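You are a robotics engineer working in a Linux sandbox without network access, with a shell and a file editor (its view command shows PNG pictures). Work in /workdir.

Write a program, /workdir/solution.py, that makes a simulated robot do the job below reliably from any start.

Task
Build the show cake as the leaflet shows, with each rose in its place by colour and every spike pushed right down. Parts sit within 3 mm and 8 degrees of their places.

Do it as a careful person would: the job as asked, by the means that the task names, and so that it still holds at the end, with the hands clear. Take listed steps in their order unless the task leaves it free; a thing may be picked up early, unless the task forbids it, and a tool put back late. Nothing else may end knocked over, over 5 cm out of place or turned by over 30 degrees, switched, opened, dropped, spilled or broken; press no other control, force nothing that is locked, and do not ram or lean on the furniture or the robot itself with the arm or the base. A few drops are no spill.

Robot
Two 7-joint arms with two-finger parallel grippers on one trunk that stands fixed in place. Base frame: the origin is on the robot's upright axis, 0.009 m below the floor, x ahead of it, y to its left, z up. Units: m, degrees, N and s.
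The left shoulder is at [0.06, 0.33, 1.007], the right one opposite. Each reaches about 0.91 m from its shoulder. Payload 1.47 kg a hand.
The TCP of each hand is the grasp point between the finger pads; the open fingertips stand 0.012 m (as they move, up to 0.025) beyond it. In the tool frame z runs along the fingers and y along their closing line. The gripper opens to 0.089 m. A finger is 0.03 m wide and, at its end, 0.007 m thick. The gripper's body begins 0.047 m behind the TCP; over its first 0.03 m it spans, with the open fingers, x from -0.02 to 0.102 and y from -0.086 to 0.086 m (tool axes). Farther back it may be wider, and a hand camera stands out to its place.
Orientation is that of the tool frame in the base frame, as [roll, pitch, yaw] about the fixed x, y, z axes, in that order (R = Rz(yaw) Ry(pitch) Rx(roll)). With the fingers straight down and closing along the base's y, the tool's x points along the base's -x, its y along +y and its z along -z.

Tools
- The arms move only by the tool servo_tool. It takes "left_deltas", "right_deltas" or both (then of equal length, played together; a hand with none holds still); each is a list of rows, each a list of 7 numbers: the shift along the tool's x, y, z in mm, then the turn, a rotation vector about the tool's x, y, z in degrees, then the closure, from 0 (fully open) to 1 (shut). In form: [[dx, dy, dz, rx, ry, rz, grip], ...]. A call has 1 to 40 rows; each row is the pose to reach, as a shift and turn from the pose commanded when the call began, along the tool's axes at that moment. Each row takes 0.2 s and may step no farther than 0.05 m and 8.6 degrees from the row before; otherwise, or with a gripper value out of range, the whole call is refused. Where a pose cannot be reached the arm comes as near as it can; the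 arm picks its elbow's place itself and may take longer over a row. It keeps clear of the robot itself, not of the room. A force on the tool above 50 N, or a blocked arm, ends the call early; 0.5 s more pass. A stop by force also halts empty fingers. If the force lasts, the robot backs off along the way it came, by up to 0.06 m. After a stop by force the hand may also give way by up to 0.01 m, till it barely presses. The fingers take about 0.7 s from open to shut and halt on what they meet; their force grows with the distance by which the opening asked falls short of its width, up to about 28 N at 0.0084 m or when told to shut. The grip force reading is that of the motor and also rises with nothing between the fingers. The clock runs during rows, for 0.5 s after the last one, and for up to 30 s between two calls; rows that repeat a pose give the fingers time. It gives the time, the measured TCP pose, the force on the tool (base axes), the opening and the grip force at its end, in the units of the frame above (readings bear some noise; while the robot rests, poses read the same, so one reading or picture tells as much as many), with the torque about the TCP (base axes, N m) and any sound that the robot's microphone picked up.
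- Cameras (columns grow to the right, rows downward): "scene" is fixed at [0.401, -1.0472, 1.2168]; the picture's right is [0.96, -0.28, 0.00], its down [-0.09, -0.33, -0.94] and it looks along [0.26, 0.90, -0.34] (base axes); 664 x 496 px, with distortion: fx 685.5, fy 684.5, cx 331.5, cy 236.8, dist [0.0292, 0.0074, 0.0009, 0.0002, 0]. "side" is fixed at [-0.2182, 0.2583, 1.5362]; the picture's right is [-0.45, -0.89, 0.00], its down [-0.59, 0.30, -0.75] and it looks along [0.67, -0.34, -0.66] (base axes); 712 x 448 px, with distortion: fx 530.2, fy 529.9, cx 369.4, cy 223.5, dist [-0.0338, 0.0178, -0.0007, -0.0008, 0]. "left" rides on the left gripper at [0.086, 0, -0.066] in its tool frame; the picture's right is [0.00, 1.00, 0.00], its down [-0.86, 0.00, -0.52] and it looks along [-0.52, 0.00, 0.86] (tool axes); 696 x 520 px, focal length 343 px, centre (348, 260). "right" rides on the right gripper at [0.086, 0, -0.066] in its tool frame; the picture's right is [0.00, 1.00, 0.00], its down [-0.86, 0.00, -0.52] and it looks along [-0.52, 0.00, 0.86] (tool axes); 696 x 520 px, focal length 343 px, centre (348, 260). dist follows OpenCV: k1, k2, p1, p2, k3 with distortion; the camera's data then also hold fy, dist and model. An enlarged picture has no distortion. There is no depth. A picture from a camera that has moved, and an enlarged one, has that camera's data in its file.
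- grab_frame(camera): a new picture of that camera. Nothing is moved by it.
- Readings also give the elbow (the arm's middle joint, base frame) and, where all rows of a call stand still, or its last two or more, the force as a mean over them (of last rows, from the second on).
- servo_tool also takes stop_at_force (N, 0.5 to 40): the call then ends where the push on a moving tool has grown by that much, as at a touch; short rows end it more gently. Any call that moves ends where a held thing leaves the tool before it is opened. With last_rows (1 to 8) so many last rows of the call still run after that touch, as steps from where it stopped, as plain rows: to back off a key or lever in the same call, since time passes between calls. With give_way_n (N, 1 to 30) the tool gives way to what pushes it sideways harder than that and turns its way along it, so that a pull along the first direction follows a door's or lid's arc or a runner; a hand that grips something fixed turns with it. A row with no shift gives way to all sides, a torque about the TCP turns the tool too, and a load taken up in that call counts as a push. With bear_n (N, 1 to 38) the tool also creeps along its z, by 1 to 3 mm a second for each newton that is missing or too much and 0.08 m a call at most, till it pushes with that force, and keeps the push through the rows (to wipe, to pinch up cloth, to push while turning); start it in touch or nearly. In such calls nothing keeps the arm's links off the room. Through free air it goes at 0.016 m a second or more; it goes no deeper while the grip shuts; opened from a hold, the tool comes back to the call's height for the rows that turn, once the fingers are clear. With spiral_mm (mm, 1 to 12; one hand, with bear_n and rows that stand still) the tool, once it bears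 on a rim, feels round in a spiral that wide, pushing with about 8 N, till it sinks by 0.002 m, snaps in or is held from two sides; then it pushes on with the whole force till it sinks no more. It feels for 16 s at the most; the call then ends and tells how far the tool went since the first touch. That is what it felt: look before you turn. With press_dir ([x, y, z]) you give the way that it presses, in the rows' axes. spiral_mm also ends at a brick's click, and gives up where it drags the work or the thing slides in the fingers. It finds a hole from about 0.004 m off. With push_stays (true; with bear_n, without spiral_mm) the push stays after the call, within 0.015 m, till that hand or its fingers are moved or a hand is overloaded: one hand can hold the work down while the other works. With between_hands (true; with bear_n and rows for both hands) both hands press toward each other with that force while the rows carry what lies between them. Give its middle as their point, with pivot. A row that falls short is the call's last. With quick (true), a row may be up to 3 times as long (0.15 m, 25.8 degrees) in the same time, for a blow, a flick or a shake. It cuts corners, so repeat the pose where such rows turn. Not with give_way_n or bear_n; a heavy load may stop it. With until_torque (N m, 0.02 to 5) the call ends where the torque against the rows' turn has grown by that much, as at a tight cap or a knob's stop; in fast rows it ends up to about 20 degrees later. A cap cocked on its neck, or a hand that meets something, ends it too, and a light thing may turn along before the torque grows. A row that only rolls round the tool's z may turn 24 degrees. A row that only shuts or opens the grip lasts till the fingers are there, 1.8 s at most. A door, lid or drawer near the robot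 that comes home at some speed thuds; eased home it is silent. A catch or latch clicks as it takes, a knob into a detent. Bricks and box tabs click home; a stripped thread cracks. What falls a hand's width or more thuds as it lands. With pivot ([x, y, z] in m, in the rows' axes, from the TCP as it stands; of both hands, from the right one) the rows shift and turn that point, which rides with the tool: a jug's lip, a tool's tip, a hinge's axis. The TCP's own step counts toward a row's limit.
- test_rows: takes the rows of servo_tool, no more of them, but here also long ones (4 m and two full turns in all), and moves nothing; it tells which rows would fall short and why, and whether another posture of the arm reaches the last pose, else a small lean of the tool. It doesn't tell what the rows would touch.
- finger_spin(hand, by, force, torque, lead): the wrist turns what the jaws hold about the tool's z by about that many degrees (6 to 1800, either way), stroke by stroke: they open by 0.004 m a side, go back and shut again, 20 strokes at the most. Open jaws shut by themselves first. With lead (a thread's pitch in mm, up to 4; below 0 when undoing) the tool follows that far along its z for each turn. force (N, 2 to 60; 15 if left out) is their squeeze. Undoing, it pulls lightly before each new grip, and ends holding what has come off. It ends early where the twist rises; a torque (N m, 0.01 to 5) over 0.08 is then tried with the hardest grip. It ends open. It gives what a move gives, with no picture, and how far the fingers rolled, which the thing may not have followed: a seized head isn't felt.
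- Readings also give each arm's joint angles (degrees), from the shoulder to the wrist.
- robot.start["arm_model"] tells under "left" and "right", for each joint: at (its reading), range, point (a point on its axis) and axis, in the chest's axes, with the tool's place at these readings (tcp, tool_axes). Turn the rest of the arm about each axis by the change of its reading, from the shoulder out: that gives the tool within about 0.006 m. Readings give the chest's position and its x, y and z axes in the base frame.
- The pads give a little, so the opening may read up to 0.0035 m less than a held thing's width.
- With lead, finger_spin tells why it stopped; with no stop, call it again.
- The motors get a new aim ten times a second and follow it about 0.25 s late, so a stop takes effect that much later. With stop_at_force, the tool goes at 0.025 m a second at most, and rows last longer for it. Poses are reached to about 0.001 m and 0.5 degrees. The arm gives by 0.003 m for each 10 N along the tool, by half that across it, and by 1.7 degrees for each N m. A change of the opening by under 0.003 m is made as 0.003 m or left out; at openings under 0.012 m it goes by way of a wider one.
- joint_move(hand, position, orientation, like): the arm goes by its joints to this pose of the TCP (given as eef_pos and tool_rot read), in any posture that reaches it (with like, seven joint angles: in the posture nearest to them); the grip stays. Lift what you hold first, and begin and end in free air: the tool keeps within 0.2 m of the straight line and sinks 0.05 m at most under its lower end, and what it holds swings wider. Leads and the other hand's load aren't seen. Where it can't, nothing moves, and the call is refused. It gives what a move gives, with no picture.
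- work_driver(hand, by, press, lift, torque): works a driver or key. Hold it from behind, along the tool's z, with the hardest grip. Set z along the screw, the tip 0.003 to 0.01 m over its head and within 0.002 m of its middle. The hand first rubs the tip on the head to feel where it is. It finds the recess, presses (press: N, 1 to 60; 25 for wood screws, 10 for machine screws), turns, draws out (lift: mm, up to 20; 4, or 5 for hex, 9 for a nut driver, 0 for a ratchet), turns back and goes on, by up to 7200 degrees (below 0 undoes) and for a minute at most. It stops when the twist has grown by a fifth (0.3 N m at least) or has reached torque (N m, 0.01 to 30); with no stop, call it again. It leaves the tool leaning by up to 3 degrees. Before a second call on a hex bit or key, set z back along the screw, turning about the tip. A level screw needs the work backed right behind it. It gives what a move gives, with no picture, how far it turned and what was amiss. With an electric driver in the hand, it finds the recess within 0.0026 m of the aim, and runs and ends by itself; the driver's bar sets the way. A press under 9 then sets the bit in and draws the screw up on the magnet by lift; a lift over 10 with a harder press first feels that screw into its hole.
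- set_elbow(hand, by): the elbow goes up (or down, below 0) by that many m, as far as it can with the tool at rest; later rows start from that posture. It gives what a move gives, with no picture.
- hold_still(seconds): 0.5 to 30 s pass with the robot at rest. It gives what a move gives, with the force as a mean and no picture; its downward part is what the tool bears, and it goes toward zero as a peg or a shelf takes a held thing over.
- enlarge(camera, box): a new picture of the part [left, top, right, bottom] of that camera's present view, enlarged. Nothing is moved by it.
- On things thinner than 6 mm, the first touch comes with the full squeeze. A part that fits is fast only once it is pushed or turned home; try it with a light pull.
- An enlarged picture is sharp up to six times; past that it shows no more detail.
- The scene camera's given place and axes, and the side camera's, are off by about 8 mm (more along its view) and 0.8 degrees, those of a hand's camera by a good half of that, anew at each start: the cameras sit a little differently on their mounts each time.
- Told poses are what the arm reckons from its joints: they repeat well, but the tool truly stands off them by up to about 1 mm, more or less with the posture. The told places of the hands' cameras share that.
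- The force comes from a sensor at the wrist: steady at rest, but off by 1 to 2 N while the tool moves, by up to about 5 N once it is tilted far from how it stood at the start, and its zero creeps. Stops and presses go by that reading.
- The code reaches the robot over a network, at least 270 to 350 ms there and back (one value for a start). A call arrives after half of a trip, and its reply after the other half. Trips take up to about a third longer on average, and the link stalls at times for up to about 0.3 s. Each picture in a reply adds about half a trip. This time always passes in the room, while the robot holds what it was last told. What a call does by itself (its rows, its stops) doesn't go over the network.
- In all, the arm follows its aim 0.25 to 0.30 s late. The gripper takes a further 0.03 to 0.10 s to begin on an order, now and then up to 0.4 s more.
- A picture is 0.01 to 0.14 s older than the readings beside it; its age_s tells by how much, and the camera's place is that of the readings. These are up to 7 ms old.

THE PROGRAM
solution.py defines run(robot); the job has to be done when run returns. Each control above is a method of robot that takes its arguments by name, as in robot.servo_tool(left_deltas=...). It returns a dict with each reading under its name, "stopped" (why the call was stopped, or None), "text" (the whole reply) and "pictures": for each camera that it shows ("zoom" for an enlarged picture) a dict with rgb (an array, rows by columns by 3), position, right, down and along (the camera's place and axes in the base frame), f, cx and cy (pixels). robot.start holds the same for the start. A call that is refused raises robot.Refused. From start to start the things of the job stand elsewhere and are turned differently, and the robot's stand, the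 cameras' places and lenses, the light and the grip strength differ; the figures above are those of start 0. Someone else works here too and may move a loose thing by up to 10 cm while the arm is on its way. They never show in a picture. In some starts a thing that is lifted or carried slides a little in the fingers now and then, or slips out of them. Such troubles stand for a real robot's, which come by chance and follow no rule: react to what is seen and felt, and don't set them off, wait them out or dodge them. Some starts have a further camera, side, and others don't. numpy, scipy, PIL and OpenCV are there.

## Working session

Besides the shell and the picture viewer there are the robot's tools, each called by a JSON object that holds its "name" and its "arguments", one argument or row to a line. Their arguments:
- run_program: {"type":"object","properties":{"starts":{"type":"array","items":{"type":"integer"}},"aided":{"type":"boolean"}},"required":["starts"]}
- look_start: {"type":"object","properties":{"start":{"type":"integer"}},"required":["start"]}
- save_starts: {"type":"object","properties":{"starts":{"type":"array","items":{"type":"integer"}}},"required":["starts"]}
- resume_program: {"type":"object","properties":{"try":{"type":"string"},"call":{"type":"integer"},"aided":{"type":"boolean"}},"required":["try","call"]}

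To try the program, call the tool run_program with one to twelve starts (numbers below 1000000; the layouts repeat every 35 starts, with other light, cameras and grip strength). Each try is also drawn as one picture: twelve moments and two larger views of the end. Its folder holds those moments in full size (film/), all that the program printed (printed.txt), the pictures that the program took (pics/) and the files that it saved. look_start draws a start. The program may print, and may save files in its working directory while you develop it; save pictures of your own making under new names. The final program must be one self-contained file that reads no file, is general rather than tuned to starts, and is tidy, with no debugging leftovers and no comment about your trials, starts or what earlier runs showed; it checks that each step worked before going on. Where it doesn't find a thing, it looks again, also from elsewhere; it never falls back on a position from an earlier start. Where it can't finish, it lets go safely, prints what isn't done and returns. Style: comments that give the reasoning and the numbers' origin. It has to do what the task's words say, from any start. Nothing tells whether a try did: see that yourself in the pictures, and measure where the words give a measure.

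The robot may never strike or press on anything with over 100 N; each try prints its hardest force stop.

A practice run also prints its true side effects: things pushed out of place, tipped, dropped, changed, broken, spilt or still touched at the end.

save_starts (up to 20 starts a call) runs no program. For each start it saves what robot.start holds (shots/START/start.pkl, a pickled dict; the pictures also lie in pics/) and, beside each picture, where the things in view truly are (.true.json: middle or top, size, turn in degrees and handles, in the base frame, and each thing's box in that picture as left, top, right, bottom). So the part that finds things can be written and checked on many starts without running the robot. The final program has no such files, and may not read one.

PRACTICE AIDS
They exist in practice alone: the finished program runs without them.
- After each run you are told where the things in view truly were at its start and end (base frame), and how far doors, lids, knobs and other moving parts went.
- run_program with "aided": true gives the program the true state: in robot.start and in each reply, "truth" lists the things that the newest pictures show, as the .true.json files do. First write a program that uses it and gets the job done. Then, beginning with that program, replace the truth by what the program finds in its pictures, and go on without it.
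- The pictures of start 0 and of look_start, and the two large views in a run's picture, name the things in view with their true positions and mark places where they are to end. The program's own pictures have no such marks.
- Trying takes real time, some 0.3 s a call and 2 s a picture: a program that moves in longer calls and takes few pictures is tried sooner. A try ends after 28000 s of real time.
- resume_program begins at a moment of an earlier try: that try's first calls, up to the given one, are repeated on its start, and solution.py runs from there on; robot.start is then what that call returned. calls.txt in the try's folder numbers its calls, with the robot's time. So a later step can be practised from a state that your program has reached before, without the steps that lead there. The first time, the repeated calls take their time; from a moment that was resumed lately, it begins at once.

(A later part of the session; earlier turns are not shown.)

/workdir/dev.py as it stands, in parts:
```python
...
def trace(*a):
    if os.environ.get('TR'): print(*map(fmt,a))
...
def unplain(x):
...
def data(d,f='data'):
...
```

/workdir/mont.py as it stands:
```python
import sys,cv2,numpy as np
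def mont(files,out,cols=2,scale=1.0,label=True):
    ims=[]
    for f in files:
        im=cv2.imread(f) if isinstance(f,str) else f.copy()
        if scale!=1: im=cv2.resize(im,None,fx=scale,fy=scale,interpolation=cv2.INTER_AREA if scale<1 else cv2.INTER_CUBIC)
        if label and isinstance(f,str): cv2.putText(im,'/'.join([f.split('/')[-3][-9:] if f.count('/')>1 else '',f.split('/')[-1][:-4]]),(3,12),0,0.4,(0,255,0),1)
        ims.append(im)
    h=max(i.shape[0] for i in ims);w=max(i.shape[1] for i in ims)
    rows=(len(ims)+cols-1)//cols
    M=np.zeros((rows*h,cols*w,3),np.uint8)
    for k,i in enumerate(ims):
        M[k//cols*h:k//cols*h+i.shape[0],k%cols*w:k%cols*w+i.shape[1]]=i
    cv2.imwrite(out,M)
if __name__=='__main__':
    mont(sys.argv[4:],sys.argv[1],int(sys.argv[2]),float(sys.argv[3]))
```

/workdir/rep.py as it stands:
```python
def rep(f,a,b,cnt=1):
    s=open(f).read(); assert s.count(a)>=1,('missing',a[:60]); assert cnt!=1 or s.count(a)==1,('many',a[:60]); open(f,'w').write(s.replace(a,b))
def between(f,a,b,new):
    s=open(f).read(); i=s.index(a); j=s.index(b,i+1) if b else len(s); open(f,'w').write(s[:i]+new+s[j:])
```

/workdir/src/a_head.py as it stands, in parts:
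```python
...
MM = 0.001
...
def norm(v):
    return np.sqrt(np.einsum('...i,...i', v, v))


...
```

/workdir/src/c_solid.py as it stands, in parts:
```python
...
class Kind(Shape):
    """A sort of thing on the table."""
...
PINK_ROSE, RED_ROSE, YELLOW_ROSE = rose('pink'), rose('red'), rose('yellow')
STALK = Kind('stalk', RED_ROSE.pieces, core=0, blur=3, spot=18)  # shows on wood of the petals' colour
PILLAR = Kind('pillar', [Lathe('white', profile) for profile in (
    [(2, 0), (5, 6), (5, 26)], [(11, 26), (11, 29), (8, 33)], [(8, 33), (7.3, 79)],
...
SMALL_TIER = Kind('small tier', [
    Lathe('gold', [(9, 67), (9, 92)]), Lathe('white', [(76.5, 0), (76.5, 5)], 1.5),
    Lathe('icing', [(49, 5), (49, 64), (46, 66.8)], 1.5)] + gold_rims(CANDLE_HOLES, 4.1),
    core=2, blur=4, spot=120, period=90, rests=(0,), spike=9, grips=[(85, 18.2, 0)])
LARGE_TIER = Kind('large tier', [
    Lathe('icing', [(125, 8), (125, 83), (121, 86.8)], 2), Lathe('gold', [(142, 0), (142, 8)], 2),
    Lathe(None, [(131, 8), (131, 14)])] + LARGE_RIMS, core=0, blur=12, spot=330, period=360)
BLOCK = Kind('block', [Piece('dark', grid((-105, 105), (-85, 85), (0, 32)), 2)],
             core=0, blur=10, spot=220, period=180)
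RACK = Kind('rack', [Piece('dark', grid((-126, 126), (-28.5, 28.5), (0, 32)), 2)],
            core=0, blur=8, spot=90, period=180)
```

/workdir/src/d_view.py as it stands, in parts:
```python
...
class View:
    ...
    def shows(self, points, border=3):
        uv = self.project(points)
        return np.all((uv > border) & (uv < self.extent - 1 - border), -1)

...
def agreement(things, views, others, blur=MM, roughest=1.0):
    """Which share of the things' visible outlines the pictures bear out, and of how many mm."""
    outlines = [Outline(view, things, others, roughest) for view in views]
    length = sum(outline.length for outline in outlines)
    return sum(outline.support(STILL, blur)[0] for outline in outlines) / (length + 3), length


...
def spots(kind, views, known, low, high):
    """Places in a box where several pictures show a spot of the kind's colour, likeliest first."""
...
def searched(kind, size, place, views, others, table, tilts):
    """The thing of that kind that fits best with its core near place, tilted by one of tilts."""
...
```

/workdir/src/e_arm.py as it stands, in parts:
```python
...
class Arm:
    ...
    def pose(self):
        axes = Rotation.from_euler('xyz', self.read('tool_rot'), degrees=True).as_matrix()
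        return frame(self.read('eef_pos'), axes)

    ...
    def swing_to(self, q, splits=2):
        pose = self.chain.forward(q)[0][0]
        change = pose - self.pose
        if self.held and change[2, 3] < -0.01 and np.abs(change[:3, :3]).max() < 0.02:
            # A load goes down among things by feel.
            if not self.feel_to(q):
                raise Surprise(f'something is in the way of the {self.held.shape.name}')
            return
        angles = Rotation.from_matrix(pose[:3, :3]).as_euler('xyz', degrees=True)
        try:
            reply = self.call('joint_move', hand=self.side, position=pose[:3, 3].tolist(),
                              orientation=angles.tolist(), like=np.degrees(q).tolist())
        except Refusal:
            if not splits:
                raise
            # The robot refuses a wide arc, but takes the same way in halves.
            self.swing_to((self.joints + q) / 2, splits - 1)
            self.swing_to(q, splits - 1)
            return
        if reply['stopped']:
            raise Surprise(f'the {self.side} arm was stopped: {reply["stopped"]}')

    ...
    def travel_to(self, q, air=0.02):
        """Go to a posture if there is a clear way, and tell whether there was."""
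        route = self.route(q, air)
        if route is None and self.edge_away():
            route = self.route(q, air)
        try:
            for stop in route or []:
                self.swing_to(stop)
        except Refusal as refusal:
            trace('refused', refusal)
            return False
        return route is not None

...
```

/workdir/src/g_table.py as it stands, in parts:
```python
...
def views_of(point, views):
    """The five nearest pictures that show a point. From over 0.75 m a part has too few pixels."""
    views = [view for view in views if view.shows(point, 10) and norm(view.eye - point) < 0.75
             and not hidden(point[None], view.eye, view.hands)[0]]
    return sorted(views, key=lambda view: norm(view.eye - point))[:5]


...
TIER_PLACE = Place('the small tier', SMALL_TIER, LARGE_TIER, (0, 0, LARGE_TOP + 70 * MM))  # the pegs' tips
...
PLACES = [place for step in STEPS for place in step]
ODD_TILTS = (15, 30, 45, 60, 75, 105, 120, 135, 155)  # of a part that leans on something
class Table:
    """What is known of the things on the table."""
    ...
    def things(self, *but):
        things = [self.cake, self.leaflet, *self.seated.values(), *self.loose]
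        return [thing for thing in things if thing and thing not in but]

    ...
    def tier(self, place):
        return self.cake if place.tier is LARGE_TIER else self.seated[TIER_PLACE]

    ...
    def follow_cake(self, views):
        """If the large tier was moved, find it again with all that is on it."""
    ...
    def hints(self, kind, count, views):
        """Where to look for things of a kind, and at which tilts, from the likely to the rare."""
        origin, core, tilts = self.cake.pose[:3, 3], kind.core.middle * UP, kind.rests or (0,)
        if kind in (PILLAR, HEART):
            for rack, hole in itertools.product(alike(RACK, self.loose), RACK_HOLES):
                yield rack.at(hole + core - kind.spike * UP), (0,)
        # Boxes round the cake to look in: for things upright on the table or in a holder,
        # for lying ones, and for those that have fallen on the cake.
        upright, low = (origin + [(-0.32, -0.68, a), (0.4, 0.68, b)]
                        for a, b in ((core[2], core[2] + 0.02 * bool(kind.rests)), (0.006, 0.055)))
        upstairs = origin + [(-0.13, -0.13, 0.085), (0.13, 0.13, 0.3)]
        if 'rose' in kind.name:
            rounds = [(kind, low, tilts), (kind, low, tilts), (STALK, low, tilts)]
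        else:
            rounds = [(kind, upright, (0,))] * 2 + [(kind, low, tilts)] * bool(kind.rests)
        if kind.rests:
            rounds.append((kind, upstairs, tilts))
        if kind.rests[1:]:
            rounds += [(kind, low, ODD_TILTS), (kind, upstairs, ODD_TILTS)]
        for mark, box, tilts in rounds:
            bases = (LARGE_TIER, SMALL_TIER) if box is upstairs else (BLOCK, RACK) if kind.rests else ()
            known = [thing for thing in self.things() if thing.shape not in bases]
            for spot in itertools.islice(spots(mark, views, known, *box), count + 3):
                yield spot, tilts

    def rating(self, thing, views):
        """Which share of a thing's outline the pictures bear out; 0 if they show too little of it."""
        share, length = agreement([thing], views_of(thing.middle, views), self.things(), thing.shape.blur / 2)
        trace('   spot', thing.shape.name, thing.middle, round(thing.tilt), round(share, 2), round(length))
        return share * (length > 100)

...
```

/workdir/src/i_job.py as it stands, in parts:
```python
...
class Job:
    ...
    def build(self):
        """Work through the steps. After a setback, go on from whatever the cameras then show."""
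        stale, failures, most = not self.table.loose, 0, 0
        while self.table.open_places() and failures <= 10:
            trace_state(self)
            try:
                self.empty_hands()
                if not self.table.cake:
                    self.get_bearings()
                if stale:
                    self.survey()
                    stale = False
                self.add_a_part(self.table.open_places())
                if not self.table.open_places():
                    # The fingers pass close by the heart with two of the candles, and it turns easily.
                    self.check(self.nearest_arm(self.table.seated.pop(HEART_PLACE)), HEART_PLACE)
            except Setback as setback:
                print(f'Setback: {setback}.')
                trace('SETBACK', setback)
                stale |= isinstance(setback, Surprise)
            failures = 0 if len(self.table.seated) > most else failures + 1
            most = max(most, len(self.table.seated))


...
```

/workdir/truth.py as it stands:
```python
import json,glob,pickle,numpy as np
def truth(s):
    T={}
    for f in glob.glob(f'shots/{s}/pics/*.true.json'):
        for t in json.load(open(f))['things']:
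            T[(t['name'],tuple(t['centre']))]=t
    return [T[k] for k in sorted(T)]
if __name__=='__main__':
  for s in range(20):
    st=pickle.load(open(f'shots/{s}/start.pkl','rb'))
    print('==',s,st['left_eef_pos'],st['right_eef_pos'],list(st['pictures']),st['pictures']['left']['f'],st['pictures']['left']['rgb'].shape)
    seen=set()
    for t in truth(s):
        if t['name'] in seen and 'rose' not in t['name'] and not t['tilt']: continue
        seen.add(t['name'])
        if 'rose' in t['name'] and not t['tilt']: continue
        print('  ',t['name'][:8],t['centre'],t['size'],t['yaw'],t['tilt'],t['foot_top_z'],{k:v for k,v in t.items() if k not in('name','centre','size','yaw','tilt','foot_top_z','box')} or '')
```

```bash
cd /workdir && cat dev.py tf.py t4.py t5.py rep.py lg.sh st.py exp/inj.py; ls runs | wc -l; ls runs | tail -30; df -h . | tail -1
```

```text
import glob,os,sys,json,types
for _f in sorted(glob.glob('/workdir/src/[a-z]_*.py')): exec(compile(open(_f).read(),_f,'exec'))
exec(open('/workdir/exp/dbg.py').read())
from mont import mont
from truth import truth
def trace(*a):
    if os.environ.get('TR'): print(*map(fmt,a))
class FakeArm:
    def __init__(s,err=None): s.mount_error=np.eye(4) if err is None else err; s.icing={'wide':np.array([150.,162,165]),'zoom':np.array([150.,162,165])}
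KINDS={k.name:k for k in (PINK_ROSE,RED_ROSE,YELLOW_ROSE,PILLAR,CANDLE,HEART,SMALL_TIER,LARGE_TIER,BLOCK,RACK)}
def unplain(x):
    if isinstance(x,tuple) and x and x[0]=='VIEW':
        d=dict(x[1]);v=View.__new__(View);pose=d.pop('pose');v.__dict__.update(d);v.rgb=cv2.imdecode(v.rgb,1)
        v.extent=np.array(v.rgb.shape[1::-1]);v.shift=np.zeros(3);v.arm=FakeArm(inverse(v.told)@pose)
        if 'icing' in d: v.arm.icing=d['icing'];v.hands=[Thing(hand_shape(o),p) for o,p in d['hands']]
        else: v.lens='zoom' if 'side' not in d and v.f>500 else 'wide';v.hands=[Thing(hand_shape(round(v.opening/MM)),v.tool)]
        return v
    if isinstance(x,tuple) and x and x[0]=='THING': return Thing(KINDS[x[1]] if isinstance(x[1],str) else Shape([Piece(None,c/MM) for c in x[1]]),x[2],x[3])
    if isinstance(x,dict):return {k:unplain(v) for k,v in x.items()}
    if isinstance(x,list):return [unplain(v) for v in x]
    return x
def data(d,f='data'):
    D=unplain(pickle.load(open(f'{d}/{f}.pkl','rb')))
    if isinstance(D,dict) and 'err' in D:
        ic=apply(D['pose'],ring(.04,range(0,360,20),.087*D['s']))
        for side in('left','right'):
            for lens,V in(('zoom',D['cal'][side]),('wide',[v for v in D['survey'] if v.side==side])):
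                c=np.median(np.concatenate([sample(v.rgb,v.project(ic))[v.shows(ic)&~hidden(ic,v.eye,v.hands)] for v in V]),0)
                for v in V: v.lens=lens;v.arm.icing[lens]=c
    return D
def bgr(v): return np.ascontiguousarray(v.rgb[...,::-1])
def draw(v,things,others=(),scale=1,im=None,col=(0,255,0)):
    if im is None: im=cv2.resize(bgr(v),None,fx=scale,fy=scale,interpolation=cv2.INTER_CUBIC)
    for t in things:
        if not any(p.colour for p in t.shape.pieces):
            for p in t.shape.pieces: cv2.polylines(im,[cv2.convexHull(np.clip(v.project(t.at(p.corners))*scale,-9e3,9e3).astype(np.int32))],1,(255,0,0))
            continue
        o=Outline(v,[t],[x for x in others if x is not t])
        for p in (v.project(o.points)+.5)*scale-.5: cv2.circle(im,tuple((p*16).round().astype(int)),14,col,-1,cv2.LINE_AA,4)
    return im
def true_things(n,s):
    out=[];T=truth(n%35);tb=[t for t in T if 'large' in t['name']][0]['foot_top_z'][0]
    for t in T:
        k=[k for nm,k in KINDS.items() if all(w in t['name'] for w in nm.split())][0]
        th=Thing(k,level([*t['centre'],t['yaw']])@frame(-s*k.middle),s);th.true=t;out.append(th)
    return out
class FakeRobot:
    class Refused(Exception): pass
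def arms_for(n,table):
    r=FakeRobot();r.start=pickle.load(open(f'/workdir/shots/{n%35}/start.pkl','rb'));rd=dict(r.start)
    L,R=Arm(r,'left',rd,table),Arm(r,'right',rd,table);L.other,R.other=R,L
    return L,R
def gdesc(p,part):
    if not p: return 'NONE'
    g=p.grasp.pose;return '%s %.1f b%d lean%d'%(p.arm.side[0],p.cost,round(angle(g[:3,2],-UP)),angle(p.tool[:3,2],-UP))
def surveys(pat='*'):
    """(label, n, views, cake, seated dict)"""
    for f in sorted(glob.glob(f'runs/{pat}/data.pkl')+glob.glob(f'runs/{pat}/d*_survey.pkl')):
        d,b=os.path.split(f);n=int(d.split('start')[1])
        if int(d.split('/')[1][:3])<8: continue
        D=data(d,b[:-4])
        if 'survey' in D:
            if D['survey']: yield d[5:],n,D['survey'],Thing(LARGE_TIER,D['pose'],D['s']),{}
        elif 'cake' in D: yield d[5:]+'/'+b[:4],n,D['views'],D['cake'],{[p for p in PLACES if p.name==nm][0]:t for nm,t in zip(D['places'],D['seated'])}
def holders(n,cake):
    s=cake.size;TT=true_things(n,s);out=[]
    cd=[t for t in TT if t.shape is CANDLE];m=np.mean([t.middle for t in cd],0)
    if len(cd)==4: out.append(Thing(BLOCK,level([*m[:2],cake.pose[2,3],cd[0].true['yaw']])@frame((0,-.055*s,0)),s))
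    cd=[t for t in TT if t.shape in(PILLAR,HEART)];m=np.mean([t.middle for t in cd],0)
    if len(cd)==5: out.append(Thing(RACK,level([*m[:2],cake.pose[2,3],cd[0].true['yaw']]),s))
    return out
def job_at(d,call):
    S=pickle.load(open('runs/%s/d%03d_state.pkl'%(d,call),'rb'));r=FakeRobot();r.start=dict(S['readings'],pictures=S['mounts'])
    job=Job(r);load_state(job,S);return job
from dev import *
import dev
log=[]
dev.trace=lambda *a:log.append(a)
for pat in sys.argv[1:]:
  for lab,n,V,cake,seated in surveys(pat):
    log.clear();t0=time.time();TT=true_things(n,cake.size)+holders(n,cake)
    T=Table();T.cake=cake;T.seated=seated;T.update(V,[])
    same=lambda u,t:u.shape is t.shape and norm(u.middle-t.middle)<.014
    want=collections.Counter(p.kind for p in PLACES if p not in seated);want[BLOCK]=want[RACK]=1
    want.subtract(u.shape for u in T.loose if any(same(u,t) for t in TT))
    lo={}
    for a in log:
        if a[0]=='found': lo[a[1][:3]]=min(lo.get(a[1][:3],1),a[4])
    print(lab,'t%d'%(time.time()-t0),'leaf',[round(a[5]) for a in log if a[0]=='leaflet'],' '.join('%s%d'%(k,v*100) for k,v in lo.items()),'DOUBT',*[a[1] for a in log if a[0]=='doubtful'],'MISS',*[k.name for k in (+want)],'EXTRA',*[(u.shape.name,u.middle) for u in T.loose if not any(same(u,t) for t in TT)],flush=True)
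from dev import *
R=[]
for run,p in (('028_start1172',(.275,-.633,.731)),('028_start1056',(.48,-.407,.75)),('028_start1086',(.536,-.317,.765))):
  f=sorted(glob.glob(f'runs/{run}/d*_survey.pkl'))[0];D=data('runs/'+run,os.path.basename(f)[:-4]);p=np.array(p)
  rows=[[],[]]
  I=[data('runs/'+run,os.path.basename(f)[:-4]) for f in sorted(glob.glob(f'runs/{run}/d[0-2]*_inspect.pkl'))]
  I=[d for d in I if d['things'][0].shape is YELLOW_ROSE][-1]['views'][:2]
  for v in (views_of(p,D['views'])*3)[:5]+I:
    c=v.project(p);h=.04*v.pixels_per_metre(p);k=90/h
    M=np.float32([[k,0,90-c[0]*k],[0,k,90-c[1]*k]])
    w=lambda im:cv2.warpAffine(im,M,(180,180),flags=cv2.INTER_CUBIC)
    g=lambda x:cv2.cvtColor(np.uint8(np.clip(x,0,255)),cv2.COLOR_GRAY2BGR)
    rows[0].append(w(bgr(v)));rows[1].append(w(g(sharp_shade(v,'gold')*25)))
  R+=[np.hstack(r) for r in rows]
cv2.imwrite('v/a.jpg',np.vstack(R))
from dev import *
rows=[]
for f in ('d114','d304','d346'):
  D=data('runs/023_start86',f+'_survey');p=np.array([.462,-.177,.742]);V=views_of(p,D['views']);cake=D['cake']
  t=searched(PINK_ROSE,cake.size,p,V,[cake],cake.pose[2,3],PINK_ROSE.rests)
  print(f,t.middle,t.tilt,[round(agreement([t],V,[cake],b*MM)[0],2) for b in (1,2)])
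  o=cake.pose[:3,3]
  print([(s.round(2)) for s in itertools.islice(spots(RED_ROSE,D['views'],[cake],o+(-.32,-.68,.006),o+(.4,.68,.055)),6)])
  row=[]
  for v in V:
    O=Outline(v,[t],[cake]);G=O.groups
    for g in G: O.groups=[g];print('  ',g[0],g[1],'%.2f/%d'%(O.support(STILL,2*MM)[0]/g[4].sum(),g[4].sum()),end='')
    print()
    c=v.project(p);h=.03*v.pixels_per_metre(p);k=120/h
    im=cv2.warpAffine(bgr(v),np.float32([[k,0,120-c[0]*k],[0,k,120-c[1]*k]]),(240,240),flags=cv2.INTER_CUBIC)
    for g in G:
        for q in (v.project(g[2])-c)*k+120: cv2.circle(im,tuple(map(int,q)),2,(0,255,0) if g[0]=='green' else (255,255,255),-1)
    row.append(im)
  rows.append(np.hstack(row))
cv2.imwrite('v/a.jpg',np.vstack(rows))
def rep(f,a,b,cnt=1):
    s=open(f).read(); assert s.count(a)>=1,('missing',a[:60]); assert cnt!=1 or s.count(a)==1,('many',a[:60]); open(f,'w').write(s.replace(a,b))
def between(f,a,b,new):
    s=open(f).read(); i=s.index(a); j=s.index(b,i+1) if b else len(s); open(f,'w').write(s[:i]+new+s[j:])
# usage: sh lg.sh RUN [extra exclude]
grep -v "^      #\|^   spot\|^   redness\|anchor\|above\|^found\|^state\|^last\|slid?\|${2:-zzzz}" runs/$1/log.txt | cut -c1-150 | uniq
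import re,glob,sys,collections
import numpy as np
C=collections.defaultdict(lambda:collections.Counter())
for f in sorted(glob.glob('runs/%s/log.txt'%sys.argv[1])):
    k=None;first=True
    for l in open(f):
        if l.startswith('plan') and 'NONE' not in l: k=[w for w in('relay','rose','pillar','tier','heart','candle') if w in l][0];C[k]['n']+=1;first=True;name=l[5:14]
        m=re.match(r'   depth (\S+) of (\S+)',l)
        if m:
            d,full=map(float,m.groups())
            if d<6: C[k]['miss1' if first else 'missN']+=1; first and print(f[5:-8],name,l.strip()[:40])
            elif d<full-2.5: C[k]['stuck']+=1
            first=False
        if l.startswith('pressed'): C[k]['press']+=1
        if l.startswith('lost'): C[k]['lost']+=1
for k,v in C.items(): print(k,dict(v))

_tc=trace_call;INJ={}
def trace_call(arm,name,args,reply):
    _tc(arm,name,args,reply)
    if not INJ:
        d=np.random.default_rng(int(abs(arm.robot.start['pictures']['scene']['position'][0])*1e6))
        INJ.update(n=0,plan={k:int(d.integers(1,6)) for k in ('red rose','pillar','heart','candle')})
    INJ['n']=INJ['n']+1 if arm.held else (INJ['n'] if arm.other.held else 0)
    if arm.held and INJ['plan'].get(arm.held.shape.name,99)<=INJ['n']:
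        del INJ['plan'][arm.held.shape.name];trace('INJECT drop',arm.held.shape.name,arm.carried.middle)
        c=float(1-(arm.opening+.012)/FULL_OPENING)
        for k in (c,1.): arm.readings.update(arm.robot.servo_tool(**{arm.side+'_deltas':[[0]*6+[k]]*3}))
93
017_start76
017_start78
018_start70
018_start71
018_start72
018_start75
018_start77
018_start80
019_start12
020_start12
021_start38
022_start46
023_start70
023_start71
023_start81
023_start82
023_start83
023_start84
023_start85
023_start86
023_start87
023_start88
028_start1056
028_start1086
028_start1094
028_start1099
028_start1126
028_start1128
028_start1172
028_start86
/dev/vda        252G   15G   67G  19% /
```

```bash
cd /workdir && cat > t4.py <<'E'
from dev import *
for f in sorted(glob.glob('runs/0[12]*/d*_survey.pkl')):
    if int(f.split('/')[1][:3])<14: continue
    P=pickle.load(open(f,'rb'))
    if 'the small tier' not in P.get('places',[]): continue
    D=unplain(P);seated={[p for p in PLACES if p.name==nm][0]:t for nm,t in zip(D['places'],D['seated'])}
    T=Table();T.cake=D['cake'];T.seated=seated;T.follow_cake(D['views']);tier=seated[TIER_PLACE]
    print(f,len(seated),np.round(agreement([tier], views_of(tier.middle, D['views']), T.things(tier), 2 * MM),2))
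D=data('runs/028_start1172','d077_survey');V=D['views'];cake=D['cake'];o=cake.pose[:3,3];p=np.array((.275,-.633,.731))
print(o,len(views_of(p,V)),[norm(v.eye-p).round(2) for v in V if v.shows(p)])
print([s.round(3) for s in itertools.islice(spots(STALK,V,[cake],o+(-.32,-.68,.006),o+(.4,.68,.055)),9)])
t=searched(YELLOW_ROSE,cake.size,p,views_of(p,V),[cake],o[2],YELLOW_ROSE.rests);print(t.middle,t.tilt,agreement([t],views_of(p,V),[cake],2*MM))
E
timeout 500 python3 t4.py
```

```text
runs/014_start11/d639_survey.pkl 13 [   0.7  1253.83]
runs/018_start71/d1015_survey.pkl 11 [   0.06 1973.96]
runs/018_start71/d1063_survey.pkl 11 [   0.12 1976.23]
runs/018_start71/d1106_survey.pkl 11 [  0.13 429.69]
runs/018_start71/d1154_survey.pkl 11 [   0.12 1979.24]
runs/018_start71/d1204_survey.pkl 11 [   0.14 1090.28]
runs/018_start71/d1254_survey.pkl 11 [   0.1 1947.1]
runs/018_start71/d1297_survey.pkl 11 [  0.08 711.9 ]
runs/018_start71/d1345_survey.pkl 11 [   0.15 2042.82]
runs/018_start71/d1388_survey.pkl 11 [   0.1  1204.13]
runs/018_start71/d1440_survey.pkl 11 [   0.14 1992.87]
runs/018_start71/d1483_survey.pkl 11 [   0.06 1884.84]
runs/018_start71/d1531_survey.pkl 11 [   0.08 1894.19]
runs/018_start71/d1574_survey.pkl 11 [  0.19 407.33]
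runs/018_start71/d510_survey.pkl 10 [   0.71 2153.89]
runs/018_start71/d616_survey.pkl 11 [  0.12 683.45]
runs/018_start71/d676_survey.pkl 11 [   0.07 1853.43]
runs/018_start71/d718_survey.pkl 11 [   0.05 1734.5 ]
runs/018_start71/d770_survey.pkl 11 [   0.1  2086.55]
runs/018_start71/d819_survey.pkl 11 [  0.14 895.12]
runs/018_start71/d876_survey.pkl 11 [   0.14 1981.12]
runs/018_start71/d918_survey.pkl 11 [   0.12 1578.4 ]
runs/018_start71/d974_survey.pkl 11 [   0.17 1943.08]
runs/018_start72/d593_survey.pkl 10 [   0.76 2001.11]
runs/018_start72/d682_survey.pkl 11 [   0.75 1995.37]
runs/018_start75/d1016_survey.pkl 14 [   0.74 1655.24]
runs/018_start75/d1054_survey.pkl 14 [   0.7  1631.88]
runs/018_start75/d1097_survey.pkl 14 [   0.7  1683.85]
runs/018_start75/d1133_survey.pkl 14 [   0.68 1535.77]
runs/018_start75/d1168_survey.pkl 14 [   0.71 1338.41]
runs/018_start75/d1211_survey.pkl 14 [  0.74 982.91]
runs/018_start75/d1250_survey.pkl 14 [   0.71 1713.26]
runs/018_start75/d523_survey.pkl 10 [   0.71 1708.57]
runs/018_start75/d565_survey.pkl 10 [   0.71 1944.45]
runs/018_start75/d607_survey.pkl 10 [   0.77 1758.53]
runs/018_start75/d696_survey.pkl 11 [   0.74 1806.34]
runs/018_start75/d734_survey.pkl 11 [   0.76 1646.44]
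runs/018_start75/d901_survey.pkl 14 [   0.69 1527.39]
runs/018_start75/d939_survey.pkl 14 [   0.69 1630.82]
runs/018_start75/d976_survey.pkl 14 [   0.7  1693.75]
runs/018_start77/d530_survey.pkl 10 [   0.7  1706.17]
runs/018_start77/d593_survey.pkl 11 [   0.7  1931.16]
runs/018_start80/d591_survey.pkl 10 [   0.63 1669.4 ]
runs/018_start80/d653_survey.pkl 11 [   0.62 2063.89]
[ 0.503 -0.261  0.72 ] 4 [np.float64(0.72), np.float64(0.99), np.float64(0.72), np.float64(0.47), np.float64(0.44), np.float64(0.45), np.float64(0.47), np.float64(0.51)]
[array([ 0.328, -0.407,  0.726]), array([ 0.277, -0.582,  0.726])]
[ 0.277 -0.633  0.728] 57.58921704376535 (np.float64(0.5879344715777634), np.float64(478.37076488510087))
```

```bash
cd /workdir && cat > e1.py <<'E'
from rep import *
rep('src/c_solid.py',"STALK = Kind('stalk', RED_ROSE.pieces, core=0, blur=3, spot=18)  # shows on wood of the petals' colour\n","")
between('src/g_table.py',"        if 'rose' in kind.name:\n","    def rating(",'''        if 'rose' in kind.name:
            rounds = [(low, tilts)] * 2
        else:
            rounds = [(upright, (0,))] * 2 + [(low, tilts)] * bool(kind.rests)
        if kind.rests:
            rounds.append((upstairs, tilts))
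        if kind.rests[1:]:
            rounds += [(low, ODD_TILTS), (upstairs, ODD_TILTS)]
        for box, tilts in rounds:
            bases = (LARGE_TIER, SMALL_TIER) if box is upstairs else (BLOCK, RACK) if kind.rests else ()
            known = [thing for thing in self.things() if thing.shape not in bases]
            for spot in itertools.islice(spots(kind, views, known, *box), count + 3):
                yield spot, tilts

''')
rep('src/e_arm.py',"""        except Refusal as refusal:
            trace('refused', refusal)
""","""        except Refusal:
            trace('refused', __import__('sys').exc_info()[1])
""")
rep('src/i_job.py',"""        stale, failures, most = not self.table.loose, 0, 0
""","""        stale, failures, most = True, 0, 0
        trace(stale := not self.table.loose)
""")
E
python3 e1.py; cat src/[a-z]_*.py | grep -v '^ *trace' | awk 'length>100' | wc -l;  cat src/[a-z]_*.py | grep -v '^ *trace' | awk 'length>110' | wc -l; cat src/[a-z]_*.py | grep -v '^ *trace' | wc; grep -n "trace" src/*.py | grep -v ': *trace'; python3 -c "import pyflakes" ; python3 -c "import black"; python3 -c "import pycodestyle"; python3 --version
```

```text
109
30
   2114   13268  105241
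Python 3.13.15Traceback (most recent call last):
  File "<string>", line 1, in <module>
    import pyflakes
ModuleNotFoundError: No module named 'pyflakes'
Traceback (most recent call last):
  File "<string>", line 1, in <module>
    import black
ModuleNotFoundError: No module named 'black'
Traceback (most recent call last):
  File "<string>", line 1, in <module>
    import pycodestyle
ModuleNotFoundError: No module named 'pycodestyle'
```

```bash
cd /workdir && for f in src/[a-z]_*.py; do awk -v f=$(basename $f | cut -c1) 'length>100 && $0 !~ /^ *trace/ {print f":"NR}' $f; done | tr '\n' ' '
```

```text
c:58 c:125 c:152 d:52 d:65 d:66 d:73 d:138 d:168 d:169 d:211 d:239 d:243 d:244 d:270 e:73 e:82 e:96 e:159 e:160 e:167 e:198 e:202 e:203 e:231 e:244 e:283 e:286 f:4 f:13 f:52 f:66 f:128 g:36 g:42 g:51 g:53 g:69 g:74 g:80 g:83 g:97 g:114 g:124 g:144 g:159 g:169 g:179 g:204 g:210 g:211 g:225 g:231 g:234 g:254 g:255 g:260 g:295 g:302 g:308 h:12 h:25 h:42 h:47 h:62 h:72 h:76 h:116 h:139 h:145 i:54 i:70 i:73 i:82 i:115 i:126 i:137 i:139 i:140 i:171 i:176 i:194 i:199 i:205 i:220 i:221 i:233 i:268 i:269 i:277 i:300 i:302 i:328 i:331 i:333 i:335 i:369 i:382 i:385 i:389 i:397 i:418 i:422 i:445 i:451 i:454 i:457 i:481 i:498 
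```

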